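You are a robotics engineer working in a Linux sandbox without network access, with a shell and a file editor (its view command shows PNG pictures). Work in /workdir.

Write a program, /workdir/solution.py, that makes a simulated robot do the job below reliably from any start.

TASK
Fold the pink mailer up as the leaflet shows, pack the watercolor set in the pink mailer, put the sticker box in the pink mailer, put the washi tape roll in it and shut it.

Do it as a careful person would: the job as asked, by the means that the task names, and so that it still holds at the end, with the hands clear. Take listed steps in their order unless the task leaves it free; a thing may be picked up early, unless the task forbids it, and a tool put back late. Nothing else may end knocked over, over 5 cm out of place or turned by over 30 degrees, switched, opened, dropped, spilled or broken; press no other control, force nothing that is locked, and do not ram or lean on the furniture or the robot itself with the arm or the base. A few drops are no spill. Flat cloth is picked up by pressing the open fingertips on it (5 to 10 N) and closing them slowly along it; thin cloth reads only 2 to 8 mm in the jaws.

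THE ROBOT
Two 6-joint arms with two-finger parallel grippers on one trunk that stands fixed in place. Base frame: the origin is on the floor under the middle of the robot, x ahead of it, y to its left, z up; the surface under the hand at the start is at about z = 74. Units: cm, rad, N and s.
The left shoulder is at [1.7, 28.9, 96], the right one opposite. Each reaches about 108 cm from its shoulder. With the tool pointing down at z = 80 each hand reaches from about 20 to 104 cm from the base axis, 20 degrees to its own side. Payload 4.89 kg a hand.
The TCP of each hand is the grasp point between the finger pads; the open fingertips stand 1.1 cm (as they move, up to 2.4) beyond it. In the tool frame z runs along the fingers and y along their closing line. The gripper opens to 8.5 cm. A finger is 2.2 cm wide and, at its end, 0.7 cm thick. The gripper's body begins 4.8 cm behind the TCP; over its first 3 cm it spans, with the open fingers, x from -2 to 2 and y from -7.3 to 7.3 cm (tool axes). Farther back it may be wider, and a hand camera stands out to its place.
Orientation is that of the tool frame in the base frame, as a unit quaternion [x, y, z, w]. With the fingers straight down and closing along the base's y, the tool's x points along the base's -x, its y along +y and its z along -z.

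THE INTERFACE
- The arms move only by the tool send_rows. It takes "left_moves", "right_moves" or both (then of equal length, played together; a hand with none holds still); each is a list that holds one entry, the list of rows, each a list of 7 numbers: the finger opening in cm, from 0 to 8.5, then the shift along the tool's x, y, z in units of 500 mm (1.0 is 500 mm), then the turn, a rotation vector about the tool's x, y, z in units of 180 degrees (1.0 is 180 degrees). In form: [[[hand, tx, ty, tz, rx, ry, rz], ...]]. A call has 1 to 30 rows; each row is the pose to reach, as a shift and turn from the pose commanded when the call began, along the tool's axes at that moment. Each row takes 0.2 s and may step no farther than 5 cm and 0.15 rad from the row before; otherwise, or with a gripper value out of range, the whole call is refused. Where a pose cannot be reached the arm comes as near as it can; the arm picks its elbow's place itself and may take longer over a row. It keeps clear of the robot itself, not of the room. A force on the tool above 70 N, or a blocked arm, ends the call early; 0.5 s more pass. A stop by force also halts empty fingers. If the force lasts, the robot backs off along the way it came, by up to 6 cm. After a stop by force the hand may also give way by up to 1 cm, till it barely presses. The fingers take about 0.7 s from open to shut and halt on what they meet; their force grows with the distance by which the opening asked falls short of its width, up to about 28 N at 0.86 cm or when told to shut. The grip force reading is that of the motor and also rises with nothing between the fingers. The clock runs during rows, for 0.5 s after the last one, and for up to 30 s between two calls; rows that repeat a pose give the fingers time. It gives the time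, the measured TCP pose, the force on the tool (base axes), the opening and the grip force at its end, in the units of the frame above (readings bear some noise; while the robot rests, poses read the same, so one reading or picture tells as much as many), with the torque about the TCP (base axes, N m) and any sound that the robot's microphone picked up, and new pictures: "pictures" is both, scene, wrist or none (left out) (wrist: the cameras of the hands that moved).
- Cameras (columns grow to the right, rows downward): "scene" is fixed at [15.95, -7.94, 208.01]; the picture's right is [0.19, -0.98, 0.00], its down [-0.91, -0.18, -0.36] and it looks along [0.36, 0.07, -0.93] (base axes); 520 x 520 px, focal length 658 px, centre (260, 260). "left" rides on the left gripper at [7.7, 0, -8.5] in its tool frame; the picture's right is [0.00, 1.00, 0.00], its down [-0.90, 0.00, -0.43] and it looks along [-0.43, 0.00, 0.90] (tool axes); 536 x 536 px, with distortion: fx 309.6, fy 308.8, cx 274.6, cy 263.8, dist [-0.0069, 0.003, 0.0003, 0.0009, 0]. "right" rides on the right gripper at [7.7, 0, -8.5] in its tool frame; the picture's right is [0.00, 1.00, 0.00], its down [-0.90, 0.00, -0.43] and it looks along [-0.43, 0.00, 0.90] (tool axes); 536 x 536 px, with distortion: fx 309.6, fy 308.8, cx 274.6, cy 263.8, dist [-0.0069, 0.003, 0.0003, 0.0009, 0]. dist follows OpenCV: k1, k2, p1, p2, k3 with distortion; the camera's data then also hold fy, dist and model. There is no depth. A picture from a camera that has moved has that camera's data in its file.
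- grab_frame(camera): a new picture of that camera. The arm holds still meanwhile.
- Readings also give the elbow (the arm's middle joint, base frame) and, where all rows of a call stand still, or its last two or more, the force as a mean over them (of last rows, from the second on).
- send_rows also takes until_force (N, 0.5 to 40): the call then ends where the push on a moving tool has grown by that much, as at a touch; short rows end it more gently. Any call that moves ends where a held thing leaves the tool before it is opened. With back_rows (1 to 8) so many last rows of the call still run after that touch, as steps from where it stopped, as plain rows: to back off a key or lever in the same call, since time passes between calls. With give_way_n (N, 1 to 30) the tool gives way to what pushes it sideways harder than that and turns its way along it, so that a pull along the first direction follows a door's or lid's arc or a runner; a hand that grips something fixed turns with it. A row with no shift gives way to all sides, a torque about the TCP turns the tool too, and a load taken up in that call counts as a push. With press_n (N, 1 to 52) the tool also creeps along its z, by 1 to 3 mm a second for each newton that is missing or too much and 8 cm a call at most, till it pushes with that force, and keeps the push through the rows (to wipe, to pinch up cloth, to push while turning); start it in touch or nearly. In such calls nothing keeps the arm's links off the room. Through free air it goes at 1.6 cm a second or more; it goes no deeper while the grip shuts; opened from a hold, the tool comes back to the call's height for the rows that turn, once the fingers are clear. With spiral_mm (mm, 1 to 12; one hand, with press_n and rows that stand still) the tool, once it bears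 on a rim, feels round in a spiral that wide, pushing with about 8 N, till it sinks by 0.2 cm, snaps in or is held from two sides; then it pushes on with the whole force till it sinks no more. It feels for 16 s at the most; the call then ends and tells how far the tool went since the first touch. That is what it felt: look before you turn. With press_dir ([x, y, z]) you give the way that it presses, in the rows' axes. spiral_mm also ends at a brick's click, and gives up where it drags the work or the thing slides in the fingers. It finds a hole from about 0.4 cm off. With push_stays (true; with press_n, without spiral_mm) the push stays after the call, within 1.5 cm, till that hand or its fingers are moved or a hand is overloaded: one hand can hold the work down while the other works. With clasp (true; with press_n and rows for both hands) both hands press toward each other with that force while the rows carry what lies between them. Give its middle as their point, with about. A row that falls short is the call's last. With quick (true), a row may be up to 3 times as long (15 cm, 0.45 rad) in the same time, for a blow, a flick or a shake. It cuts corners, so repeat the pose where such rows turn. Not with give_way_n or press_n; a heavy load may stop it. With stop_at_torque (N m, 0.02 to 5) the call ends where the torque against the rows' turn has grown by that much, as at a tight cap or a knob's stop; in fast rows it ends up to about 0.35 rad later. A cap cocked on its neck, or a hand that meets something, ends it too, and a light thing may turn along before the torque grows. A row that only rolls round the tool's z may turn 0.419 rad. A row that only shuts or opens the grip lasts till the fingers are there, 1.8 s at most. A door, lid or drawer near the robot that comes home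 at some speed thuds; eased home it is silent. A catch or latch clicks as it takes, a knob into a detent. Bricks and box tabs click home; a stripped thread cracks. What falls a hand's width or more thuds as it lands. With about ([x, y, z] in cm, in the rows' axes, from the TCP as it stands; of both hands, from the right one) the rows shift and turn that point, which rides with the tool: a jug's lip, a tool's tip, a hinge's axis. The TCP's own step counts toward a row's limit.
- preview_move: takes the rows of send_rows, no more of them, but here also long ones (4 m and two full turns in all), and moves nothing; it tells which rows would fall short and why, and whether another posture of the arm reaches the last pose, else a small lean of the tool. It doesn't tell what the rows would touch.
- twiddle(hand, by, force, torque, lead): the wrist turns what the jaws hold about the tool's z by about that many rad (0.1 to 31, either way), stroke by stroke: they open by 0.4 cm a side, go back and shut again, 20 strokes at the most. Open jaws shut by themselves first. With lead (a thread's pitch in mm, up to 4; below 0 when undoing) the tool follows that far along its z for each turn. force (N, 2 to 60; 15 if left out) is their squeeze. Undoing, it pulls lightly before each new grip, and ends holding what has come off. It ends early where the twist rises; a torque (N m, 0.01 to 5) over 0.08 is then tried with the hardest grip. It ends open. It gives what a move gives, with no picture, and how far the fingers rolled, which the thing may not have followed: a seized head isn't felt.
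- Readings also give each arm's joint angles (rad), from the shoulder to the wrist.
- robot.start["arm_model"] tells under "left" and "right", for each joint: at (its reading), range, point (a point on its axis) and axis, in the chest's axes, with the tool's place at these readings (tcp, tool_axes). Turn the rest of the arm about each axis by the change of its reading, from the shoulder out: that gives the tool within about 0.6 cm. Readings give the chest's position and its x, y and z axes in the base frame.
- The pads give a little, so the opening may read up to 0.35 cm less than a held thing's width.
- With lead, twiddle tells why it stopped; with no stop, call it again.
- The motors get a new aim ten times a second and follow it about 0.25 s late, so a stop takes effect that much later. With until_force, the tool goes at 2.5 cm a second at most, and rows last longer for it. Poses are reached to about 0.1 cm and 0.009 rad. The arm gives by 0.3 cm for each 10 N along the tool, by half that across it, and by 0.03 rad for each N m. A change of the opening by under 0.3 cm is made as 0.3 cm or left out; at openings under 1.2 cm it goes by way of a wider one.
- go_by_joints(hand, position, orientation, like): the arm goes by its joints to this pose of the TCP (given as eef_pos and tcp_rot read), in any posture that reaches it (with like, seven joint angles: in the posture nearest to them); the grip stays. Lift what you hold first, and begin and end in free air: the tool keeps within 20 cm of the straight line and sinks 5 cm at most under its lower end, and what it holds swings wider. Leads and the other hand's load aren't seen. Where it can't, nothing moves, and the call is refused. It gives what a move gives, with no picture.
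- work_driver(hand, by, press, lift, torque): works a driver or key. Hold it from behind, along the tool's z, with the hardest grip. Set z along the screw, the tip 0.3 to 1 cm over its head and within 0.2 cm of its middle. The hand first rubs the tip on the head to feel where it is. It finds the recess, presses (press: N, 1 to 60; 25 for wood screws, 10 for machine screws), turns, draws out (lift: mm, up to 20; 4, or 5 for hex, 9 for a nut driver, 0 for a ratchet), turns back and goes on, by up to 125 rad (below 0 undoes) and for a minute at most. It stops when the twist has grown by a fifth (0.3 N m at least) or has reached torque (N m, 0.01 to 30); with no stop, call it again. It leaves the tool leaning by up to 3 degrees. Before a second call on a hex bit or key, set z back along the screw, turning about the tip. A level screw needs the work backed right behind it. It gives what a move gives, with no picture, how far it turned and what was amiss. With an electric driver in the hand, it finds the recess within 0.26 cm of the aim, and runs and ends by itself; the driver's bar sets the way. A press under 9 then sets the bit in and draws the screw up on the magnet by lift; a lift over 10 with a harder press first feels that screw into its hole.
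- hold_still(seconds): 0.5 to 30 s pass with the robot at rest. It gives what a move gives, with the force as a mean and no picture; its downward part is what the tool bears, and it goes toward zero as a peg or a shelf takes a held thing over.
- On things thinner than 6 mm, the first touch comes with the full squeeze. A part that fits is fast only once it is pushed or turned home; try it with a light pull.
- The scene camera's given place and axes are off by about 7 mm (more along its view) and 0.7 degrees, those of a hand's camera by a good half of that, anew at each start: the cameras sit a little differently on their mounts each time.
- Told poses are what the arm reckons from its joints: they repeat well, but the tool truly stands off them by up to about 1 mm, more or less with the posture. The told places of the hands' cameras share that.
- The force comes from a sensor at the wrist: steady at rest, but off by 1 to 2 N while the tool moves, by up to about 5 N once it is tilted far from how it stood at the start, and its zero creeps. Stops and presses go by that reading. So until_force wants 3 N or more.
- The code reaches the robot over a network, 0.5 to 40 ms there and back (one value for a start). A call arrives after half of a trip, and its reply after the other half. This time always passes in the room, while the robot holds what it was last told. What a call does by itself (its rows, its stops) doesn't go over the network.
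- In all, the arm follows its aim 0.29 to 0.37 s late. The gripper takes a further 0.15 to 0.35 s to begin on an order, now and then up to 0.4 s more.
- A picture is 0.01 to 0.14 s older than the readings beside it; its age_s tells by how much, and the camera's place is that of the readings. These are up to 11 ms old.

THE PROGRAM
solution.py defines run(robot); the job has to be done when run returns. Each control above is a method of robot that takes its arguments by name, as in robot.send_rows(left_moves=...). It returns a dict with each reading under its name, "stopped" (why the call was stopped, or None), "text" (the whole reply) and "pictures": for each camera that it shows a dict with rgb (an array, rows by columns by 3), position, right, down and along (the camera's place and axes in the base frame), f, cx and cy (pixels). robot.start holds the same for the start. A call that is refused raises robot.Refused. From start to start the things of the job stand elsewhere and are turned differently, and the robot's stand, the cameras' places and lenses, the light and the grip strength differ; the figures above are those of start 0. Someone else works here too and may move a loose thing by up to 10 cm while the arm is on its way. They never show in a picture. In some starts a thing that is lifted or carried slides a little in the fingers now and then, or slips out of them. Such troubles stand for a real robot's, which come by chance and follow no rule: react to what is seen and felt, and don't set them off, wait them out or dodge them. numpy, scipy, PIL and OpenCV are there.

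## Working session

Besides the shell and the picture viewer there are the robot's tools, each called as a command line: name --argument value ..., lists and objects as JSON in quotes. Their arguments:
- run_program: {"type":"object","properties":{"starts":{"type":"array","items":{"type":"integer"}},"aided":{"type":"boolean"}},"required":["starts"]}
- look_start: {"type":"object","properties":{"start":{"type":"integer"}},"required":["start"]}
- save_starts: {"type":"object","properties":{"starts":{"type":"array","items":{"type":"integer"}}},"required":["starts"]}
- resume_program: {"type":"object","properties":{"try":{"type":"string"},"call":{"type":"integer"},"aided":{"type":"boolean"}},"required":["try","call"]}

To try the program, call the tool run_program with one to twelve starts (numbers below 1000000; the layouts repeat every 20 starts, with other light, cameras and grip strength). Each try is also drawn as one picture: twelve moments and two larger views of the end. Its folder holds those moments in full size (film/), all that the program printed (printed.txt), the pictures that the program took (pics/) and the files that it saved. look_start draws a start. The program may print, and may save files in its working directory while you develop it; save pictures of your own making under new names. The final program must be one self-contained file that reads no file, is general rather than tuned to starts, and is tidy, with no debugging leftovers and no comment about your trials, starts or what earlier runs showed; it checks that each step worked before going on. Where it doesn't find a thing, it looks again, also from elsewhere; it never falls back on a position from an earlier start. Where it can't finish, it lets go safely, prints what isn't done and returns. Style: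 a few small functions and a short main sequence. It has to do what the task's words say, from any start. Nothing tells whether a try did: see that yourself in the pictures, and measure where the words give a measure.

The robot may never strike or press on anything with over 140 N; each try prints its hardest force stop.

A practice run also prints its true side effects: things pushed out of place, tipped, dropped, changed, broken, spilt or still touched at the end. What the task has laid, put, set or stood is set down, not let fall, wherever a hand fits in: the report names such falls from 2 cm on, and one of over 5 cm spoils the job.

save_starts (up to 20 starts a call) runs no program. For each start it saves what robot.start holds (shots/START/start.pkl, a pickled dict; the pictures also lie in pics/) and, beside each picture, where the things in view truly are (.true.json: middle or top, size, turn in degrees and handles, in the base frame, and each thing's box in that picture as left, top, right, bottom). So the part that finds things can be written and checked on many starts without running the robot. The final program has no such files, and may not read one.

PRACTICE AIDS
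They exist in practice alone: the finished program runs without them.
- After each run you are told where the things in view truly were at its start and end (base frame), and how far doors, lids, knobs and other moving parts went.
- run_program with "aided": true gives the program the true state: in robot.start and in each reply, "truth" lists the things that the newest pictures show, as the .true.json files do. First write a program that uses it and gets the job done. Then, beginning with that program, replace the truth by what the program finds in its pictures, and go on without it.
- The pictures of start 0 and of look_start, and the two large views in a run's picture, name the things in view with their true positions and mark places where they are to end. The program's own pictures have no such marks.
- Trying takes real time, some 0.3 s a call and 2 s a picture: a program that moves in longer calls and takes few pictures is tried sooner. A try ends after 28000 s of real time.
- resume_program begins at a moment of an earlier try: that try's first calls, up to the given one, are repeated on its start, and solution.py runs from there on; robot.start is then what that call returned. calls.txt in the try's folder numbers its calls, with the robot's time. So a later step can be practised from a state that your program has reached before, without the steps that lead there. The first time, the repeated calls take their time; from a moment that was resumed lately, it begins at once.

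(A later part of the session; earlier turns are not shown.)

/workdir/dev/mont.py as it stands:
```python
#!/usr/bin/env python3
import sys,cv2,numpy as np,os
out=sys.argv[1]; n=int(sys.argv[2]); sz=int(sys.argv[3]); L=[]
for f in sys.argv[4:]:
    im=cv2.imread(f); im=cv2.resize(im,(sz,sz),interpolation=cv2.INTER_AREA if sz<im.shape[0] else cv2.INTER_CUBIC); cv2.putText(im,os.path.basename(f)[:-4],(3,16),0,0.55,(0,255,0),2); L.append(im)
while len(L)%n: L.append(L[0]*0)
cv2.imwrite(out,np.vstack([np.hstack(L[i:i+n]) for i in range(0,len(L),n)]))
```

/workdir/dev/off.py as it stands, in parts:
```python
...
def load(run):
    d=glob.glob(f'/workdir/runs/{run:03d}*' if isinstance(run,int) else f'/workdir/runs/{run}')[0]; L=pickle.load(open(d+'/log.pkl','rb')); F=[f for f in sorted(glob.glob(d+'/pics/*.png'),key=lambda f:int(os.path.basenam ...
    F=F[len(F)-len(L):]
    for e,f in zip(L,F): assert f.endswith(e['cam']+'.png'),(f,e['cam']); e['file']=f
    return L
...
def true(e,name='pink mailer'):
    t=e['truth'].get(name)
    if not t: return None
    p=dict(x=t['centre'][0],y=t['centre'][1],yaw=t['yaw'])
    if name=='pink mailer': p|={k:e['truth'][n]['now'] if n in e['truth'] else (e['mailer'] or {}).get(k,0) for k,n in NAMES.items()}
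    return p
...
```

```bash
cd /workdir; cat src/e_goods.py src/g_fold.py src/h_shut.py
```

```text
# ---------------------------------------------------------------- handling the goods

FLOOR, RIM = 0.25, 6.6            # heights of the mailer's floor and of its walls
HOVER, OVER_GOODS, OVER_RIM = 0.8, 2.3, 8.0                   # heights at which a good is carried


def hand_for(job, good):
    return job.hands[LEFT if job.goods[good]["y"] > job.mailer["y"] else RIGHT]


def pick(job, hand, good):
    """Close in on a good, looking again on the way, and lift it by its ends."""
    axes, width = leaning(-Y, good.lean, -Y), good.size[0]
    opening = min(width + 2, 8.5)
    hand.go((squared(job.goods[good]), vec(0, 0, REST[2]), DOWN, opening))
    for height in (16, 6, 6, 6):
        aim = job.goods[good]
        pose = find_good([job.look(hand, aim, vec(0, -1, height), axes, opening)], good) or \
            find_good([job.look(hand, aim, vec(3, 1, 20), axes, opening)], good)
        if not pose:
            job.goods[good] = search_table(job, good)
            raise Trouble(f"the {good.name} was not where it had been")
        job.goods[good] = pose | dict(yaw=aim["yaw"] + wrap(pose["yaw"] - aim["yaw"], 180))
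        if height < 10 and np.linalg.norm(offset(pose, aim)) < 1:
            break
    depth = 0.35 + standoff(axes, Z)[2] + overhang(width) - overhang(opening)
    hand.go((job.goods[good], vec(0, 0, 3)))
    if hand.go(vec(0, 0, depth), step=0.5, until_force=5):
        raise Trouble(f"the fingers met something beside the {good.name}")
    hand.grip(width - 0.35)
    hand.load = good
    hand.go(hand.frame | dict(z=OVER_GOODS), step=1.5)
    check_load(job, hand)


def check_load(job, hand):
    """See how the good sits in the fingers, and lead it by that from now on; gives the view."""
    hand.go((), settle=True)
    view, good = job.view(hand), hand.load
    pose, agreeing = fit([view], good.colour, good.faces, hand.frame)
    if agreeing < 0.3 * good.girth or np.linalg.norm(offset(pose, hand.frame)) > 1.8:
        raise Trouble(f"the {good.name} is not well in the hand")
    hand.frame = pose
    return view


def set_down(hand, height):
    """Lower the held good by about a height, until it stands, and let go."""
    if height <= HOVER or not hand.go(hand.by((HOVER - height) * Z), step=0.5, until_force=4):
        hand.go(hand.by(-2 * HOVER * Z), step=0.15, until_force=3)
    good, hand.load = hand.load, None
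    hand.grip(good.size[0] + 0.45)
    hand.go(hand.by(-9 * hand.pose()[1][:, 2]), settle=True)


def cruising_height(job, good, start, end):
    """Low over bare table, higher where something else may be in the way."""
    lane = mapped([placed(np.zeros(3), start) + np.outer([0, 1], offset(end, start | dict(yaw=0)))])
    blocked = grown(lane, good.radius / CELL) & ~job.bare & (MAP[..., 0] > job.edge + 1)
    return OVER_RIM if blocked.sum() * CELL ** 2 > 2 else OVER_GOODS


def carry(job, hand, end):
    """Take the held good across the table to above a place."""
    height = cruising_height(job, hand.load, hand.frame, end)
    hand.go(hand.frame | dict(z=height), end | dict(z=height), step=2.5)


def parking_spot(job, good, area):
    """The bare spot nearest to a good that is outside an area and in its hand's reach, or None."""
    others = [face for other in GOODS if other is not good for face in other.faces(job.goods[other])]
    taken = grown(area, (good.radius + 1) / CELL) | \
        grown(~job.bare | mapped(others) | (MAP[..., 0] < job.edge), (good.size[0] / 2 + 3.8) / CELL)
    hand = hand_for(job, good)
    own_side = hand.side * (job.mailer["y"] - MAP[..., 1]) > 10
    spots = MAP[~taken & own_side & (np.linalg.norm((MAP - hand.shoulder)[..., :2], axis=-1) < REACH)]
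    if len(spots):
        x, y, _ = spots[np.linalg.norm(spots - placed(np.zeros(3), job.goods[good]), axis=1).argmin()]
        return dict(x=x, y=y, z=0, yaw=FACING)


def park(job, good, area):
    """Move a good out of an area."""
    hand, spot = hand_for(job, good), parking_spot(job, good, area)
    if not spot:
        raise Trouble(f"there is no room for the {good.name}")
    pick(job, hand, good)
    carry(job, hand, spot)
    job.goods[good] = spot
    set_down(hand, hand.frame["z"])
    hand.go(hand.by(14 * Z))
    job.rest(hand)


def bring(job, hand, place):
    """Carry the held good to the mailer's side, and over the wall to above a place in it."""
    x, y, _ = offset(hand.frame, job.mailer)
    if abs(x) < 22:
        carry(job, hand, shifted(job.mailer, 22 * hand.side, y) | dict(yaw=hand.frame["yaw"]))
    carry(job, hand, shifted(job.mailer, 22 * hand.side, -1))
    beside = shifted(job.mailer, (10.5 + hand.load.radius) * hand.side, -1, OVER_GOODS)
    hand.go(beside, beside | dict(z=OVER_RIM), shifted(job.mailer, *place, OVER_RIM), step=2.5)


def put_in(job, hand, good):
    """Lower a good into the mailer, move it back to leave the front free for the flap, and set it down."""
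    entry = good.place - (0, 0.7)
    pick(job, hand, good)
    bring(job, hand, entry)
    view = check_load(job, hand)
    job.mailer = fit([view], "pink", mailer_faces, job.mailer)[0]
    tilted = turn(Y, good.tilt * hand.side) @ hand.pose()[1]
    way_in = (shifted(job.mailer, *entry, OVER_RIM), tilted), shifted(job.mailer, *entry, FLOOR + HOVER)
    if mismatch(view, job.mailer) < 15 and not hand.go(*way_in, step=0.5, until_force=5):
        hand.go(shifted(job.mailer, *good.place, FLOOR + HOVER), step=0.5)
    elif hand.tcp[2] > TABLE + 6:
        hand.go(hand.by(3 * Z), hand.by(24 * X + 3 * Z))
        raise Trouble("the way into the mailer is not as it was seen")
    set_down(hand, HOVER)
    hand.go((job.mailer, vec(18, -3, 20), DOWN))


def showing(view, mailer, good, right, height):
    """The area of a good's colour within a level window over the mailer's floor, from its left wall on."""
    window = placed(vec([-8, -5.5, height], [right, -5.5, height], [right, 5.5, height], [-8, 5.5, height]), mailer)
    scale = view.scale(placed(2 * Z, mailer))
    return np.sum(view.draw([window]) & view.pure[good.colour]) / scale ** 2


def push_aside(job, good):
    """Push a good in the mailer into its right half, to make room for the next."""
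    hand, y = job.hands[RIGHT], good.place[1]
    hand.go(vec(-4, y, 11), vec(-4, y, 4))
    hand.go(vec(-4, y, FLOOR + 0.4), step=0.5, until_force=5)
    if hand.pose()[0][2] < good.size[2]:
        hand.go(vec(-0.6, y, FLOOR + 0.4), step=0.7)
    hand.go(hand.by(1.5 * Z - 0.3 * X), hand.by(10 * Z), vec(18, -3, 20))
    if showing(see_mailer(job), job.mailer, good, 0, FLOOR + good.size[2]) > 2.5:
        raise Trouble(f"the {good.name} is still in the way")


def pack(job, good):
    """Put a good into the mailer until it is seen to lie there."""
    for _ in range(2 * TRIES):
        hand = hand_for(job, good)
        attempt(job, put_in, hand, good)
        job.rest(hand)
        view = see_mailer(job, "lid")
        if showing(view, job.mailer, good, 8, RIM) > 2.5:
            if good is STICKERS:
                any(attempt(job, push_aside, good) for _ in range(TRIES))
            return
        job.goods[good] = find_good([view], good) or search_table(job, good)
    raise Trouble(f"the {good.name} does not get into the mailer")

# ---------------------------------------------------------------- folding the tray

def hold_down(hand, place=vec(2.5, -0.4, 0), axes=leaning(X, 22, X)):
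    """Pin the base to the table with the shut fingers."""
    hand.go((place + 12 * Z - 3 * axes[:, 2], axes), place + 0.6 * Z + standoff(axes, Z))
    hand.press(30)


def let_up(hand):
    hand.go(hand.by(2 * Z), hand.by(13 * Z), settle=True)


def raise_back(job, hand, helper):
    """Tip the blank over the table's edge, get under the lid and bend the back wall over."""
    def behind(angle, radius, x=4.5):
        axes = hooking(np.interp(angle, (12, 50), (8, 30)))
        normal = vec(0, sin(angle), -cos(angle))
        return vec(x, 5.65 + radius * cos(angle), 0.1 + radius * sin(angle)) + standoff(axes, normal), axes

    move({helper: [vec(3, -10, 8), vec(3, -10, 0.8)],
          hand: [(vec(15, 25.5, 10), hooking(8)), vec(12, 25.3, 2.6)]})
    helper.go(vec(3, -10, -1.2), step=0.4)
    hand.go(vec(4.5, 24.4, 2.6), step=1.5)
    helper.go(vec(3, -10, 1), step=0.6)
    hold_down(helper, vec(2, -0.4, 0), leaning(-Y, 40, -Y))
    hand.go(*[behind(angle, 18.8) for angle in np.linspace(12, 85, 16)], behind(85, 12, 5.5), behind(83, 5.2), step=2)
    hand.go(*[behind(angle, 5.2) for angle in np.linspace(90, 162, 9)], step=1.2)
    job.robot.hold_still(seconds=10)
    hand.go(*[behind(angle, 4.8, 5) for angle in np.linspace(130, 70, 5)], vec(20, 13, 7), vec(24, 0, 14))
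    helper.go(helper.by(vec(0, -2, 5)), vec(12, -4, 14), settle=True)


def hooking(toward):
    """Tool axes with the fingers lying low, as they reach behind the back wall."""
    return leaning(heading(toward), 65, heading(toward - 90))


def raise_front(job, hand, helper):
    """Hook the overhanging front wall from below and bend it over."""
    axes = leaning(-Y, 35, X)

    def before(angle, radius, beyond=0.0):
        edge = vec(5, -5.65 - radius * cos(angle), 0.1 + radius * sin(angle))
        return edge + 0.75 * np.cross(axes[:, 2], X) + beyond * axes[:, 2]

    under = before(0, 6.45, 2.2)
    hold_down(helper, vec(4, 2.3, 0), leaning(X, 22, -Y))
    hand.go((vec(6, -8, 10), axes), under + vec(0, -1.8, 4), under + vec(0, -1.6, -0.7), under - Z)
    hand.go(under + 1.5 * Z, *[before(angle, 6.45, 2.2) for angle in (25, 35, 45, 55)], before(70, 4.5),
            before(80, 4.8), *[before(angle, 5) for angle in np.linspace(90, 151, 7)], step=1.1)
    job.robot.hold_still(seconds=10)
    hand.go(*[before(angle, 5) for angle in np.linspace(130, 70, 4)], vec(6, -10, 10))
    let_up(helper)


def turn_ears(job, hand, helper):
    """Sweep the front ear and the back ear of one side inward."""
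    hold_down(helper)
    for end in (-1, 1):
        flip = vec(1, end, 1)
        axes = leaning(heading(-30) * flip, 50, heading(-90 - 30 * end))

        def outside(angle, radius):
            place = vec(8.5 + radius * cos(angle), 5.75 - radius * sin(angle), 1.3)
            return place * flip + standoff(axes, vec(sin(angle), cos(angle), 0) * flip)

        if end < 0:
            hand.go(vec(8, -7, 11), (vec(10, -10, 9), axes), vec(14, -10, 2), vec(12.5, -8.6, 2))
        else:
            hand.go(vec(17, 3, 7), (vec(17.5, 10, 3), axes), vec(15, 10, 2), vec(12.5, 8.6, 2))
        hand.go(*[outside(angle, 3.6) for angle in np.linspace(0, 90, 7)],
                *[outside(angle, 3.7) for angle in np.linspace(100, 163, 6)], step=1.1)
        job.robot.hold_still(seconds=4)
        hand.go(*[outside(angle, 3.8) for angle in np.linspace(150, 80, 4)], vec(12, 2 * end, 8))
    let_up(helper)


def push_back_wall(hand):
    hand.go(vec(17, 3, 9), (vec(17, 11, 4), hooking(30)), vec(5, 10, 3.5))
    hand.go(vec(5, 5.65, 3.5) + standoff(hooking(30), Y), (), (), step=0.6)
    return vec(5, 10, 3.5), vec(17, 11, 4), (vec(17, 6, 10), leaning(X, 20, -Y))


def push_front_wall(hand):
    hand.go((vec(11, -9.5, 10), DOWN), vec(5, -9.5, 3))
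    hand.go(vec(5, -6.7, 3), (), (), step=0.6)
    return vec(5, -9.5, 3), vec(11, -9.5, 10)


def roll_over(hand):
    """Lift the side panel by its overhanging end, bend it over the ears and take the wall between the jaws."""
    axes = leaning(X, 45, -Y)
    along, face = vec(sin(45), 0, cos(45)), vec(-cos(45), 0, sin(45))

    def at(angle, y, radius=13.4):
        return vec(8.83 + radius * cos(angle), y, radius * sin(angle))

    def hooked(angle, y):
        return at(angle, y) - 2.4 * along - 0.9 * face

    def astride(inner, z, opening=5.5):
        return vec(inner + opening / 2, 0, z), DOWN, opening

    under = hooked(0, -5) - 0.8 * Z
    hand.go((vec(15, 1, 10), leaning(X, 20, -Y)), (under + vec(2.4, 0, 8.8), axes), under + 2.4 * X, under)
    hand.go(hooked(15, -5), hooked(20, -3), hooked(30, -1), hooked(45, 0),
            *[at(angle, 0, 11.2) - 0.7 * face for angle in (55, 65, 75, 88)], step=1.2)
    hand.go(astride(9.6, 11.2, 0), *[astride(9.8, 11.2, opening) for opening in (2, 4, 5.5)], astride(8.5, 11.1),
            astride(6.5, 10.1), astride(5.2, 8.6), astride(4.7, 7.1), step=1)
    hand.go(astride(4.7, 3.2), step=0.7)
    hand.go(astride(4.3, 3.2, 5), astride(5.1, 3.2, 4), astride(6.1, 3.2, 3), astride(7.1, 3.2, 2),
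            astride(7.65, 3.2, 1.4), step=0.5)
    hand.go((vec(8.4, 2.3, 2), leaning(-Y, 30, -Y)), step=1)


def knead(hand, helper):
    """Pinch the tabs over their slots, bear on the wall and ease the grip; gives whether both clicked home."""
    for force, opening in ((5, 0), (25, 0), (25, 1.5)):
        hand.press(force, opening)
    return hand.clicks + helper.clicks >= 2


def lock_side(job, hand, helper):
    """Roll one side wall over its ears and work its tabs into their slots."""
    hold_down(helper)
    for push in (push_back_wall, push_front_wall):
        hand.go(*push(hand))
    roll_over(hand)
    locked = knead(hand, helper)
    let_up(helper)
    for push in (push_back_wall, push_front_wall) * 2:
        if not locked:
            way_out = push(helper)
            locked = knead(hand, helper)
            helper.go(*way_out)
    hand.grip(3)
    hand.go((vec(8.5, -2, 14), DOWN), settle=True)
    if not locked:
        raise Trouble("the tabs do not click home")


def fold(job, action, side, angles, slack=20, felt=False):
    """Make a fold with one hand while the other helps, until it is seen (and, if asked, felt) to stay."""
    for _ in range(TRIES):
        went_well = attempt(job, action, job.hands[side], job.hands[-side])
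        job.rest()
        job.mailer = job.mailer | angles
        see_mailer(job, *angles)
        if (went_well or not felt) and all(job.mailer[crease] > angle - slack for crease, angle in angles.items()):
            return
    raise Trouble("a fold does not stay")


def draw_in(job):
    """Take the tray by its wall and slide it back from the table's edge."""
    hand = job.hands[RIGHT]
    goal = dict(x=max(job.edge + 8, 54), y=job.mailer["y"], yaw=FACING)
    hand.go((vec(8.5, 0, 12), 3), vec(8.5, 0, 4.5))
    hand.grip(0.5)
    hand.go(goal, step=2)
    hand.grip(3)
    hand.go(vec(8.5, 0, 14))
    job.mailer = job.mailer | goal
    job.rest()
    see_mailer(job, "lid")
    if job.mailer["x"] < goal["x"] - 2:
        raise Trouble("the tray did not follow the hand")


def fold_tray(job):
    persist(job, survey)
    persist(job, slide_to_edge)
    fold(job, raise_back, RIGHT, {"back": 82, "lid": -14})
    fold(job, raise_front, RIGHT, {"front": 88})
    for side in (RIGHT, LEFT):
        fold(job, turn_ears, side, {("front ear", side): 90, ("back ear", side): 90, "back": 78, "front": 82}, 30)
    job.mailer = job.mailer | {(ear, side): 90 for ear in ("front ear", "back ear") for side in HAND}
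    for side, front in ((LEFT, 91), (RIGHT, 93.5)):     # the wall seems to lean in, as its cut edge is not pink
        job.hands[LEFT].clicks = job.hands[RIGHT].clicks = 0
        job.mailer = job.mailer | {"front": front, ("top", side): 90, ("inner", side): 90}
        fold(job, lock_side, side, {("outer", side): 90, "back": 88}, 12, felt=True)
        job.mailer = job.mailer | {("outer", side): 90}
    persist(job, draw_in)

# ---------------------------------------------------------------- shutting the lid

HINGE = vec(0, 5.75, RIM)         # of the lid
UPRIGHT = 80                      # the lid's slope while it is held


def slope(angle):
    """A direction that rises from the mailer's back (0) over upright (90) to its front (180)."""
    return vec(0, cos(angle), sin(angle))


def on_lid(distance):
    return HINGE + distance * slope(UPRIGHT) + 2.5 * X


def clamp_lid(hand, depth=10.3, opening=0):
    """Take the standing flap between the jaws from above."""
    hand.go((vec(14, 4, 26), pointing(-slope(UPRIGHT), X), 7), on_lid(20), on_lid(11.1))
    hand.go((on_lid(depth), opening), (), (), (), step=0.3)


def steady(hand):
    """Hold the tray down by the top of its side wall."""
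    hand.go((vec(12, -1, 12), leaning(X, 25, X)), vec(9.45, -1, 7.2))
    hand.press(15)


def turn_wing(job, hand, helper):
    """Sweep one wing of the lid inward while the other hand holds the lid."""
    up, inward = slope(UPRIGHT), slope(UPRIGHT + 90)
    axes = pointing(-(sin(50) * X + cos(50) * up + 0.17 * inward), inward)

    def behind(angle, radius=3.8):
        place = HINGE + 6.2 * up + 7.69 * X + radius * (cos(angle) * X + sin(angle) * inward)
        return place + standoff(axes, sin(angle) * X - cos(angle) * inward)

    clamp_lid(helper)
    hand.go((behind(0) + 7 * X + 7 * up, axes), behind(0) + 7 * X - 2.5 * inward, behind(0) - 2.5 * inward)
    hand.go(*[behind(angle) for angle in (*np.linspace(0, 90, 7), *np.linspace(100, 155, 5))], step=1.2)
    job.robot.hold_still(seconds=4)
    hand.go(*[behind(angle, 4.2) for angle in np.linspace(140, 70, 4)], behind(70) + 6 * X + 2 * up)
    helper.grip(4)
    helper.go(on_lid(20), vec(20, 6, 26))


def bend_flap(job, hand, helper):
    """Hold the flap loosely at its crease and turn it over toward the front."""
    def gripping(lid, flap, distance=1.6):
        axes = pointing(-slope(lid + flap) - 0.4 * flap / 128 * X, X)       # keeps the wrist off the tray
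        return HINGE + 11 * slope(lid) + distance * slope(lid + flap) + 2.5 * X, axes

    steady(helper)
    clamp_lid(hand, 12.6, 0.7)
    hand.go(*[gripping(*angles) for angles in (*np.linspace((UPRIGHT, 0), (55, 70), 6),
                                               *np.linspace((55, 70), (45, 128), 5))])
    job.robot.hold_still(seconds=8)
    hand.go(*[gripping(*angles) for angles in np.linspace((45, 128), (65, 70), 4)])
    hand.grip(3)
    hand.go(gripping(65, 70, 9), vec(18, 2, 26))
    let_up(helper)


def tuck_in(job, hand, helper):
    """Lead the lid down with one finger while the other tucks the flap behind the front wall."""
    def astride(lid, radius, tool):
        return HINGE + radius * slope(lid) + 2.15 * slope(tool - 90) + 2 * X, pointing(-slope(tool), X), 4.3

    arc = [(55, 12.3, 88), (66, 12.3, 87), (77, 12.3, 87), (88, 12.3, 86), (99, 12.3, 86), (110, 12.3, 85),
           (120, 12.3, 88), (130, 12.3, 92), (140, 12.2, 96), (150, 11.4, 105), (158, 10.7, 113),
           (166, 10.2, 120), (171, 10.2, 120), (176, 10.2, 120)]
    steady(helper)
    hand.go(astride(90, 21, 100), astride(65, 18, 95), astride(*arc[0]))
    hand.go(*[astride(*station) for station in arc], step=1.5)
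    hand.go((vec(2, -3.5, 7.3), pointing(-Z, X), 5), step=0.6)
    hand.go(vec(2, -3.5, 13))
    hand.grip(0)
    hand.go(vec(2, -3.8, 7.5), step=1)
    hand.press(15)
    hand.press(15)
    if hand.pose()[0][2] > RIM + 0.2:
        raise Trouble("the lid does not go down")
    for each in (hand, helper):
        let_up(each)


def shut(job):
    for side in (RIGHT, LEFT):
        fold(job, turn_wing, side, {("wing", side): 88, "lid": -12})
    fold(job, bend_flap, RIGHT, {"flap": 63, "lid": -19})
    job.mailer = job.mailer | {"front": 90}
    fold(job, tuck_in, RIGHT, {"lid": 90, "flap": 90}, 15, felt=True)


def run(robot):
    job = Job(robot)
    steps = [("the mailer is not folded up", fold_tray)]
    steps += [(f"the {good.name} is not packed", lambda job, good=good: pack(job, good)) for good in GOODS]
    steps += [("the mailer is not shut", shut)]
    try:
        while steps:
            steps[0][1](job)
            steps.pop(0)
    except (Trouble, robot.Refused) as trouble:
        print(f"Gave up ({trouble}):", "; ".join(undone for undone, _ in steps))
        back_off(job)
```

```bash
cd /workdir/dev; cat off.py build.py t3.txt t2.txt tr.py; ls; cat ../runs/041_start55/printed.txt | head -50
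```

```text
"""offline helpers: load(run) -> list of log entries with .view"""
import glob,json,pickle,time,sys,os
exec(compile(''.join(open(f).read() for f in sorted(glob.glob('/workdir/src/?_*.py'))),'prog','exec'))
np.set_printoptions(precision=2,suppress=True,linewidth=200)
def pic(f):
    p=json.load(open(f[:-4]+'.json')); p={k:np.array(v) if isinstance(v,list) else v for k,v in p.items()}; p['rgb']=cv2.imread(f)[:,:,::-1]; return p
def load(run):
    d=glob.glob(f'/workdir/runs/{run:03d}*' if isinstance(run,int) else f'/workdir/runs/{run}')[0]; L=pickle.load(open(d+'/log.pkl','rb')); F=[f for f in sorted(glob.glob(d+'/pics/*.png'),key=lambda f:int(os.path.basename(f).split('_')[0]))]
    F=F[len(F)-len(L):]
    for e,f in zip(L,F): assert f.endswith(e['cam']+'.png'),(f,e['cam']); e['file']=f
    return L
def cams(e):
    C={}
    for n,(w,er) in e['cams'].items(): c=C[n]=Camera.__new__(Camera); c.wood,c.error=w,er
    return C
def view(e,C=None): return View((C or cams(e))[e['cam']],pic(e['file']),[e['fingers'][e['cam']]] if e['cam'] in e.get('fingers',{}) else [])
NAMES={'back':'back wall','front':'front wall','lid':'lid','flap':'tuck flap'}
for _s,_n in HAND.items(): NAMES.update({('back ear',_s):_n+' back ear',('front ear',_s):_n+' front ear',('outer',_s):_n+' outer wall',('top',_s):_n+' wall top',('inner',_s):_n+' inner wall',('wing',_s):_n+' lid wing'})
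def true(e,name='pink mailer'):
    t=e['truth'].get(name)
    if not t: return None
    p=dict(x=t['centre'][0],y=t['centre'][1],yaw=t['yaw'])
    if name=='pink mailer': p|={k:e['truth'][n]['now'] if n in e['truth'] else (e['mailer'] or {}).get(k,0) for k,n in NAMES.items()}
    return p
def d(p,q,per=360): return '(%.2f %.2f %.1f)'%(p['x']-q['x'],p['y']-q['y'],wrap(p['yaw']-q['yaw'],per)) if p and q else '?'
def show(v,faces=(),masks=True):
    im=np.ascontiguousarray(np.asarray(v.picture['rgb'])[:,:,::-1]).copy()
    if masks:
        im[~v.masks['known']]//=2
        for k,c in (('ground',(0,140,0)),('pink',(255,0,255)),('blue',(255,0,0)),('yellow',(0,255,255)),('teal',(255,255,0))): im[v.masks[k]]=0.65*im[v.masks[k]]+0.35*np.array(c)
    for f in faces: cv2.polylines(im,[np.round(v.project(f)*16).astype(np.int32)],True,(255,255,255),1,cv2.LINE_AA,4)
    return im
def mont(ims,n=3,sz=500,out='/workdir/v/m.png'):
    L=[cv2.resize(i,(sz,sz),interpolation=cv2.INTER_AREA) for i in ims]
    while len(L)%n: L.append(L[0]*0)
    cv2.imwrite(out,np.vstack([np.hstack(L[i:i+n]) for i in range(0,len(L),n)]))
def state(run,call=None):
    S=pickle.load(open(f'/workdir/runs/{run}/states.pkl','rb')); st=S[call or min(S)]
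    job=Job.__new__(Job); job.mailer=st['mailer']; job.edge=st['edge']; job.bare=st['bare']; job.goods={g:st['goods'][g.name] for g in GOODS}
    class H: pass
    job.hands={}
    for s in HAND: h=job.hands[s]=H(); h.side=s; h.shoulder=vec(6,-42*s,0)
    return job
#!/usr/bin/env python3
"""build.py [final | dev [extra.py] | resume RUN CALL 'code']"""
import sys,glob,pickle,base64,zlib
s=''.join(open(f).read() for f in sorted(glob.glob('/workdir/src/?_*.py'))); a=sys.argv[1:]
if a[0]!='final': s+=open('/workdir/dev/ov.py').read()
if a[0]=='dev' and len(a)>1: s+=a[1]+'\n'
if a[0]=='resume':
    st=pickle.load(open(glob.glob(f'/workdir/runs/{a[1]}*/states.pkl')[0],'rb'))[int(a[2])]
    s+='BLOB=%r\ndef MAIN(robot):\n    N[0]=%d; job=resumed(robot,BLOB)\n'%(base64.b64encode(zlib.compress(pickle.dumps(st))),int(a[2])+1)+''.join('    '+l+'\n' for l in a[3].split('\n'))
open('/workdir/solution.py','w').write(s); compile(s,'solution.py','exec'); print(len(s.split('\n')),'lines')
def MAIN(robot):
    robot=robot._r; job=Job(robot); fr=dict(x=0,y=0,yaw=FACING); R,L=job.hands[RIGHT],job.hands[LEFT]
    loops={R:[(14.7,43.4),(24,41.5),(29,44),(17,44),(15.5,41.5),(27,42.5)],L:[(14.5,44),(22,50),(25,42),(14.5,50),(20,41.5),(24,47)]}
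    base=turn(Z,-29)@DOWN
    for name,ax,force,step in (('base',base,4,2.5),('corner',turn(vec(1,1,0),6)@base,4,2.5),('light',base,2,2.5),('slow',base,4,1.0),('edge',turn(base[:,1],12)@base,4,2.5)):
        def P(h,k,z=0): return (fr,vec(*loops[h][k%6],z)+standoff(ax,Z),ax)
        k=0; stops=[]; down=False
        for rep in range(6 if step>2 else 3):
            try:
                if not down:
                    move({h:[P(h,k,6),P(h,k,0.5)+(0,)] for h in loops}) if k else (move({h:[P(h,k,22)+(0,)] for h in loops}),move({h:[P(h,k,0.5)] for h in loops}))
                    move({h:[P(h,k,0.2)]*4 for h in loops},press_n=force); down=True
                k+=6
                move({h:[P(h,k+i) for i in range(1,7)] for h in loops},press_n=force,step=step)
            except Trouble as t:
                h=L if 'left' in str(t) else R; stops.append((h.name[0],np.round(h.tcp[:2],1).tolist())); down=False
                move({h:[h.by(4*Z)] for h in loops})
        move({h:[h.by(4*Z)] for h in loops})
        print(name,len(stops),stops)
def MAIN(robot):
    _run(robot)
    print('final',*['%s=%.0f'%(short(n),T[n]['now']) for n in NAMES.values() if n in T and abs(T[n]['now']-90)>3 or n=='lid'])
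"""tr.py RUN from to: tip pose (frame coords), force per call"""
import sys,pickle,numpy as np,glob
exec(compile(''.join(open(f).read() for f in sorted(glob.glob('/workdir/src/[ac]_*.py'))),'prog','exec'))
np.set_printoptions(precision=1,suppress=True,linewidth=200)
T=pickle.load(open(glob.glob(f'/workdir/runs/{sys.argv[1]}/trace.pkl')[0],'rb'))
def line(e,n):
    fr=e['frames'][n]; R=Rotation.from_quat(e[n+'_tcp_rot']).as_matrix(); w=e[n+'_grip_width']; B=turn(Z,fr['yaw'])
    tip=(vec(*e[n+'_eef_pos'])+R[:,2]*overhang(w)-placed(np.zeros(3),fr))@B
    return '%s tip%s F%s w%.1f/%.0f'%(n[0],tip,np.round(vec(*e[n+'_force'])@B).astype(int),w,e[n+'_grasp_force'])
if __name__=='__main__':
  for e in T:
    if int(sys.argv[2])<=e['call']<=int(sys.argv[3]):
        print(e['call'],'%.0f'%e['t'],e['where'].split('<')[0],*[line(e,n) for n in ('left','right') if n[0] in e['who'] or len(sys.argv)>4],' '.join('%s=%s'%(k[:7],v) for k,v in e['args'].items() if k in('press_n','until_force','seconds')),(e['stop'] or '')[:60])
build.py
cs2.py
cstat.py
cv0.py
dry.py
dry2.py
e1.py
e2.py
e3.py
e4.py
e5.py
e6.py
fitbody.py
gcheck.py
kin.py
lay.py
lib0.py
lib1.py
locks.py
mk
mont.py
off.py
ov.py
s0.py
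s1.py
s2.py
sub.py
t1.py
t1.txt
t2.py
t2.txt
t3.txt
top.py
tr.py
 16 survey edge 39.68 (-0.02 0.03 0.1) (0.07 -0.15 0.2) (0.28 -0.31 -0.7) (0.06 -0.23 0.0)
    goal y 0 ['water']
   stop stopped in row 8 (right hand): the force on the tool passed its limit at 70 N (the readings are from after the call 47 stroke<slide_to_edge
trouble: stopped in row 8 (right hand): the force on the tool passed its limit at 70 N (the readings are from after the stop); the commanded pose is now the measured one
   stop stopped in row 11 (left hand): the force on the tool passed its limit at 70 N (the readings are from after the call 79 stroke<slide_to_edge
trouble: stopped in row 11 (left hand): the force on the tool passed its limit at 70 N (the readings are from after the stop); the commanded pose is now the measured one
trouble: the mailer is not clearly seen
Gave up (the mailer is not clearly seen): the mailer is not folded up; the watercolor set is not packed; the sticker box is not packed; the washi tape roll is not packed; the mailer is not shut
final bw=-0 fw=-0 lid=0 tf=0 lbe=0 lfe=0 low=-0 lwt=0 liw=0 llw=0 rbe=-0 rfe=0 row=-0 rwt=0 riw=0 rlw=-0
end t186 calls 118 real 1014 17:34
```

```bash
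cd /workdir/dev; python3 tr.py 041_start55 40 50 both; python3 tr.py 041_start55 60 82 both; cat ../runs/042_start55/printed.txt; cat ../runs/042_start35/printed.txt | head -60; cat ov.py
```

```text
40 66 rest l tip[21.8 12.2 24.1] F[0 0 0] w0.0/29 r tip[25.   0.1 24. ] F[-1  1  0] w0.0/28  
41 69 stroke l tip[-12.5 -13.1  14. ] F[0 0 0] w0.0/29 r tip[ 12.6 -13.2  14.1] F[-1  0  0] w0.0/29  
44 71 stroke l tip[-12.6 -13.1   0.5] F[0 0 0] w0.0/29 r tip[ 12.4 -13.1   0.5] F[-1  0  0] w0.0/29  
45 72 stroke l tip[-12.6 -13.1  -0. ] F[ 0 -1  5] w0.0/29 r tip[ 12.4 -13.1  -0. ] F[0 0 6] w0.0/29 press_n=4 
46 74 stroke l tip[-11.7 -13.   -0. ] F[-1  0  2] w0.0/29 r tip[ 11.7 -12.9  -0. ] F[1 0 3] w0.0/29 press_n=4 
47 76 stroke l tip[ -7.3 -14.6   0. ] F[-1  1  0] w0.0/29 r tip[13.3 -3.3 -0. ] F[0 0 1] w0.0/29 press_n=4 stopped in row 8 (right hand): the force on the tool passed 
48 76 back_off l tip[ -7.3 -14.6   0. ] F[0 0 0] w0.0/29 r tip[13.3 -3.3 -0. ] F[0 0 0] w0.0/29  
49 78 back_off l tip[ -7.3 -14.6   6. ] F[0 0 0] w0.0/29 r tip[13.3 -3.3 -0. ] F[0 0 1] w0.0/29  
50 80 back_off l tip[ -7.3 -14.7  24. ] F[0 0 0] w0.0/29 r tip[13.3 -3.3 -0. ] F[-1  0  0] w0.0/29  
60 98 rest l tip[-25.   -0.1  24.1] F[0 0 0] w0.0/29 r tip[-12.7 -21.6  24. ] F[1 0 0] w0.0/29  
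61 101 stroke l tip[-12.5 -13.2  14. ] F[0 0 0] w0.0/30 r tip[ 12.6 -13.2  14.2] F[-1  0  0] w0.0/28  
64 103 stroke l tip[-12.5 -13.1   0.5] F[0 0 0] w0.0/29 r tip[ 12.5 -13.1   0.6] F[-1  0  0] w0.0/29  
65 104 stroke l tip[-12.5 -13.1  -0. ] F[ 1 -1  5] w0.0/29 r tip[ 12.5 -13.1  -0. ] F[0 0 6] w0.0/29 press_n=4 
66 105 stroke l tip[-11.8 -13.   -0. ] F[-2  0  2] w0.0/29 r tip[ 11.8 -12.9  -0. ] F[2 0 4] w0.0/29 press_n=4 
67 108 stroke l tip[-11.6 -13.   -0. ] F[ 1 -2  3] w0.0/29 r tip[ 11.7 -13.   -0. ] F[2 1 4] w0.0/29 press_n=4 
68 110 stroke l tip[-12.6 -13.   13.9] F[0 0 0] w0.0/29 r tip[ 12.5 -13.1  14. ] F[ 0 -1  0] w0.0/30  
69 113 rest l tip[-24.9   0.   23.9] F[0 0 0] w0.0/28 r tip[25.  -0.2 24. ] F[-1  1  0] w0.0/29  
70 116 see_mailer l tip[ 0.  24.9 23.9] F[0 0 0] w0.0/29 r tip[ 5.   7.1 29. ] F[-1  1  0] w0.0/29  
72 119 rest l tip[ 0.  24.9 23.9] F[1 0 0] w0.0/29 r tip[25.  -0.1 24. ] F[-1  0  0] w0.0/29  
73 122 stroke l tip[-12.5  13.1  14. ] F[0 0 0] w0.0/29 r tip[12.6 13.  14. ] F[0 1 0] w0.0/29  
76 124 stroke l tip[-12.6  13.1   0.5] F[0 0 1] w0.0/29 r tip[12.5 13.1  0.6] F[0 0 0] w0.0/30  
77 125 stroke l tip[-12.6  13.   -0. ] F[-1  1  5] w0.0/29 r tip[12.5 13.1 -0.1] F[ 0 -1  6] w0.0/29 press_n=4 
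78 126 stroke l tip[-11.7  12.9  -0. ] F[-2  1  3] w0.0/29 r tip[11.8 13.  -0. ] F[3 0 4] w0.0/29 press_n=4 
79 129 stroke l tip[-13.5   9.9  -0. ] F[0 0 0] w0.0/29 r tip[ 8.3 18.6  0.1] F[-1  0  0] w0.0/28 press_n=4 stopped in row 11 (left hand): the force on the tool passed 
80 130 back_off l tip[-13.5   9.9  -0. ] F[0 0 0] w0.0/29 r tip[ 8.2 18.6 -0. ] F[0 1 0] w0.0/29  
81 131 back_off l tip[-13.5  10.    6. ] F[ 0  0 -1] w0.0/28 r tip[ 8.2 18.6 -0. ] F[-1  0  0] w0.0/29  
82 133 back_off l tip[-13.5   9.9  24. ] F[ 0  0 -1] w0.0/29 r tip[ 8.2 18.6 -0. ] F[-1  0  0] w0.0/28  
base 6 [('r', [42.3, -25.8]), ('l', [48.1, 19.5]), ('l', [48.0, 19.6]), ('l', [47.7, 19.1]), ('l', [47.6, 18.9]), ('l', [47.3, 18.6])]
corner 6 [('l', [43.1, 23.6]), ('l', [43.5, 23.0]), ('l', [43.1, 23.5]), ('l', [43.0, 23.9]), ('l', [43.2, 23.5]), ('l', [43.3, 23.3])]
light 6 [('l', [44.5, 21.7]), ('l', [44.0, 22.2]), ('l', [46.3, 17.3]), ('l', [46.8, 18.1]), ('l', [47.6, 19.0]), ('l', [44.0, 22.3])]
slow 3 [('l', [42.8, 23.9]), ('r', [43.4, -28.0]), ('l', [43.1, 23.5])]
edge 6 [('r', [44.3, -27.9]), ('l', [46.6, 19.8]), ('l', [45.8, 20.8]), ('l', [47.9, 18.1]), ('l', [46.0, 20.4]), ('l', [45.4, 21.2])]
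end t0 calls 0 real 1116 19:09
base 6 [('l', [45.7, 16.5]), ('l', [47.6, 19.0]), ('l', [48.3, 19.9]), ('l', [46.7, 17.8]), ('l', [47.9, 19.3]), ('l', [45.3, 16.1])]
corner 6 [('l', [43.4, 23.2]), ('l', [43.5, 23.1]), ('l', [43.3, 23.3]), ('l', [43.5, 23.2]), ('l', [43.3, 23.2]), ('l', [43.2, 23.6])]
light 6 [('l', [47.5, 18.9]), ('l', [43.4, 23.1]), ('l', [43.2, 23.4]), ('l', [46.8, 17.9]), ('l', [45.0, 21.0]), ('r', [42.5, -26.3])]
slow 3 [('r', [42.7, -24.1]), ('l', [42.8, 24.0]), ('l', [43.4, 23.2])]
edge 6 [('l', [49.2, 16.2]), ('r', [44.5, -27.7]), ('l', [46.6, 19.8]), ('r', [44.4, -27.7]), ('l', [46.5, 20.0]), ('r', [44.3, -27.8])]
end t0 calls 0 real 1087 19:09

# ---- dev overlay
import pickle,base64,zlib,time as _time,sys as _sys
np.set_printoptions(precision=1,suppress=True,linewidth=200)
TRACE=[]; REAL={}; T={}; LOG=[]; STATES={}; N=[0]; NOW=[0.0]; J=[None]; VERBOSE=False
class Spy:
    def __init__(s,r): s._r=r; s.start=r.start; s.Refused=r.Refused; s._note(r.start)
    def _note(s,o):
        NOW[0]=o.get('time',NOW[0])
        for t in o.get('truth') or []: T[t['name'].replace('pink mailer ','')]=t
        if o.get('heard') and (VERBOSE or o['heard']!='click, click'): print('   heard',o['heard'],'call',N[0],where())
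        if o.get('stopped') and 'as much as' not in o['stopped'] and (VERBOSE or 'held thing' not in o['stopped']): print('   stop',o['stopped'][:110],'call',N[0],where())
        if 'out of reach' in o.get('text',''): print('   short',[l[:170] for l in o['text'].split('\n') if 'out of reach' in l],where())
        return o
    def __getattr__(s,k):
        def f(**a):
            N[0]+=1; t0=_time.time(); o=s._note(getattr(s._r,k)(**a)); REAL[k]=REAL.get(k,0)+_time.time()-t0
            if k!='grab_frame' and J[0]: TRACE.append(dict(call=N[0],where=where(),t=NOW[0],frames={h.name:h.frame for h in J[0].hands.values()},stop=o.get('stopped'),args={x:y for x,y in a.items() if 'moves' not in x},who=[x[0] for x in a if 'moves' in x],**{x:y for x,y in o.items() if x.startswith(('left','right'))}))
            if k=='grab_frame':
                p=o['pictures'][a['camera']]; LOG.append(dict(call=N[0],cam=a['camera'],where=where(),truth={t['name'].replace('pink mailer ',''):t for t in o.get('truth') or []},
                    mailer=J[0] and J[0].mailer,fingers=J[0] and {h.name:h.fingers() for h in J[0].hands.values()},frames=J[0] and {h.name:h.frame for h in J[0].hands.values()},cams=J[0] and {n:(c.wood,c.error) for n,c in J[0].cameras.items()}))
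            return o
        return f
def where():
    f=_sys._getframe(); L=[]
    while f:
        if f.f_code.co_name not in('where','f','_note','send','move','go','view','look','persist','<lambda>','run','_run','w','press','grip','both','<listcomp>','attempt') and 'Hand' in f.f_globals: L.append(f.f_code.co_name)
        f=f.f_back
    return '<'.join(L[:2])
NAMES={'back':'back wall','front':'front wall','lid':'lid','flap':'tuck flap'}
for _s,_n in HAND.items(): NAMES.update({('back ear',_s):_n+' back ear',('front ear',_s):_n+' front ear',('outer',_s):_n+' outer wall',('top',_s):_n+' wall top',('inner',_s):_n+' inner wall',('wing',_s):_n+' lid wing'})
def short(n): return ''.join(w[0] for w in n.split()) if n!='lid' else n
def err(p,name,per=360):
    t=T.get(name)
    if not t or not p: return '?'
    return '(%.2f %.2f %.1f)'%(p['x']-t['centre'][0],p['y']-t['centre'][1],wrap(p['yaw']-t['yaw'],per))
def angles(job,cre=None):
    return ' '.join('%s=%.0f/%.0f'%(short(n),job.mailer.get(k,0),T[n]['now']) for k,n in NAMES.items() if n in T and ((cre and k in cre) or abs(job.mailer.get(k,0)-T[n]['now'])>6))
def dump():
    pickle.dump(TRACE,open('trace.pkl','wb'))
    pickle.dump(LOG,open('log.pkl','wb')); pickle.dump(STATES,open('states.pkl','wb'))
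def checkpoint(job):
    STATES[N[0]]=dict(mailer=job.mailer,goods={g.name:p for g,p in job.goods.items()},edge=job.edge,bare=job.bare.copy(),cams={n:(c.wood,c.error) for n,c in job.cameras.items()})
def after(name,fn):
    g=globals(); old=g[name]
    def w(*a,**k):
        r=old(*a,**k); fn(r,*a); return r
    w.__name__=name; g[name]=w
def _mm(v,job,*cre):
    checkpoint(job); m=job.mailer
    t=T.get('pink mailer'); big=t and (np.hypot(m['x']-t['centre'][0],m['y']-t['centre'][1])>0.25 or abs(wrap(m['yaw']-t['yaw']))>1.2); mm=mismatch(v,m)
    s='%d t%.0f %s [%.1f %.1f %.0f]%s%s %s'%(N[0],NOW[0],LOG[-1]['where'].split('<')[-1][:5],m['x'],m['y'],m['yaw'],err(m,'pink mailer')*bool(big),' mm%.0f'%mm*bool(mm>9),angles(job,cre))
    open('full.txt','a').write(s+'\n')
    if VERBOSE: print(s)
after('see_mailer',_mm)
def _sv(r,job):
    checkpoint(job); print('%3d survey edge %.2f'%(N[0],job.edge),err(job.mailer,'pink mailer'),*[err(p,g.name,1 if g.round else 180) for g,p in job.goods.items()])
after('survey',_sv)
after('choose_goal',lambda r,job:print('    goal y',r['y'],[g.name[:5] for g in in_the_way(job,swept_area(job,r))]))
def _cl(r,job,hand):
    t=T.get(hand.load.name); g=hand.load
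    if t and (VERBOSE or np.hypot(hand.frame['x']-t['centre'][0],hand.frame['y']-t['centre'][1])>0.2 or t['tilt']>3): print('    load',g.name[:5],err(hand.frame,g.name,1 if g.round else 180),'dz %.2f tilt %s w %.2f f %.0f'%(hand.frame['z']+TABLE+g.size[2]/2-t['centre'][2],t['tilt'],hand.reply[hand.name+'_grip_width'],hand.reply[hand.name+'_grasp_force']))
after('check_load',_cl)
def _pk(r,job,g):
    checkpoint(job); m=T.get('pink mailer')
    for g,t in [(g,T.get(g.name)) for g in (GOODS if g is WASHI else [g])]: print('    packed',g.name[:5],offset(dict(x=t['centre'][0],y=t['centre'][1],z=t['centre'][2]-TABLE,yaw=0),dict(x=m['centre'][0],y=m['centre'][1],yaw=m['yaw'])),'yaw %.0f'%wrap(t['yaw']-m['yaw'],180),'tilt',t['tilt'])
after('pack',_pk)
_Job=Job.__init__
def _init(s,r): _Job(s,r); J[0]=s
Job.__init__=_init
def resumed(robot,blob):
    st=pickle.loads(zlib.decompress(base64.b64decode(blob))); job=Job.__new__(Job); J[0]=job
    job.robot=robot; job.mailer=st['mailer']; job.edge=st['edge']; job.bare=st['bare']; job.goods={g:st['goods'][g.name] for g in GOODS}
    robot.start=dict(robot.start); robot.start.setdefault('arm_model',{n:{'point':[[6,-42*s,0]]} for s,n in HAND.items()})
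    o=robot._r.hold_still(seconds=0.5); robot.start.update({k:v for k,v in o.items() if k.startswith(('left','right'))})
    job.hands={s:Hand(robot,s) for s in HAND}; job.cameras={}
    for h in job.hands.values(): h.opening=0; h.frame=job.mailer
    for n,(w,e) in st['cams'].items(): c=job.cameras[n]=Camera.__new__(Camera); c.wood,c.error=w,e
    return job
_run=run
def run(robot):
    t0=_time.time()
    try: MAIN(Spy(robot))
    finally: dump(); print('end t%.0f calls %d real %.0f'%(NOW[0],N[0],_time.time()-t0),_time.strftime('%H:%M',_time.gmtime(t0)))
MAIN=_run
```

```bash
cd /workdir; ls shots/15 shots/15/pics; python3 - <<'E'
import json,glob,pickle,numpy as np
for s in (15,6,1):
    t=json.load(open(glob.glob(f'/workdir/shots/{s}/pics/*scene.true.json')[0]))
    t=t if isinstance(t,list) else t.get('things',t)
    print(s,[(x['name'][:14],np.round(x.get('centre',x.get('top',[0,0]))[:2]).tolist(),x.get('yaw')) for x in t if 'mailer ' not in x['name']])
print(pickle.load(open('/workdir/shots/15/start.pkl','rb'))['arm_model']['left'])
E
cd dev; python3 mont.py ../v/m.png 3 500 ../shots/15/pics/*scene.png ../shots/6/pics/*scene.png ../shots/1/pics/*scene.png
```

```text
shots/15:
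pics
start.pkl

shots/15/pics:
000_left.json
000_left.png
000_left.true.json
000_right.json
000_right.png
000_right.true.json
000_scene.json
000_scene.png
000_scene.true.json
15 [('pink mailer', [62.0, -9.0], 61.0), ('watercolor set', [57.0, 21.0], -118.0), ('sticker box', [75.0, -34.0], -120.0), ('washi tape rol', [56.0, -37.0], 115.0)]
6 [('pink mailer', [59.0, -11.0], 134.0), ('watercolor set', [70.0, 12.0], 26.0), ('sticker box', [80.0, -39.0], -121.0), ('washi tape rol', [50.0, -51.0], -149.0)]
1 [('pink mailer', [78.0, -8.0], 65.0), ('watercolor set', [70.0, 30.0], 27.0), ('sticker box', [57.0, -19.0], 172.0), ('washi tape rol', [69.0, -36.0], 78.0), ('cup lid', [58.0, 39.0], 90.0), ('cup lid', [66.0, 39.0], 90.0), ('cup lid', [74.0, 39.0], 90.0)]
{'at': [0.29514, 0.14294, 0.0, 1.59663, 1.73905, 1.56957, 0.29531], 'range': [[-2.96706, 2.96706], [-1.65806, 1.95477], [0.0, 0.0], [0.03491, 2.86234], [-1.15192, 4.76475], [-2.96706, 2.96706], [-3.05433, 3.05433]], 'point': [[6.0, 42.0, 0.0], [1.99, 28.8, 0.0], [1.99, 28.8, 0.0], [11.59, 39.57, 42.07], [48.56, 28.33, 35.48], [44.87, 16.18, 35.48], [54.43, 13.26, 25.48]], 'axis': [[0.0, 0.0, -1.0], [0.2909, 0.9568, 0.0], [0.0, 0.0, 0.0], [0.2909, 0.9568, 0.0], [-0.2909, -0.9568, 0.0], [0.9568, -0.2909, -0.0004], [0.0008, 0.0011, 1.0]], 'slides': [False, False, False, False, False, False, False], 'tcp': [54.42, 13.24, 11.28], 'tool_axes': [[-1.0, -0.0001, 0.0008], [-0.0001, 1.0, -0.0011], [-0.0008, -0.0011, -1.0]]}
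```

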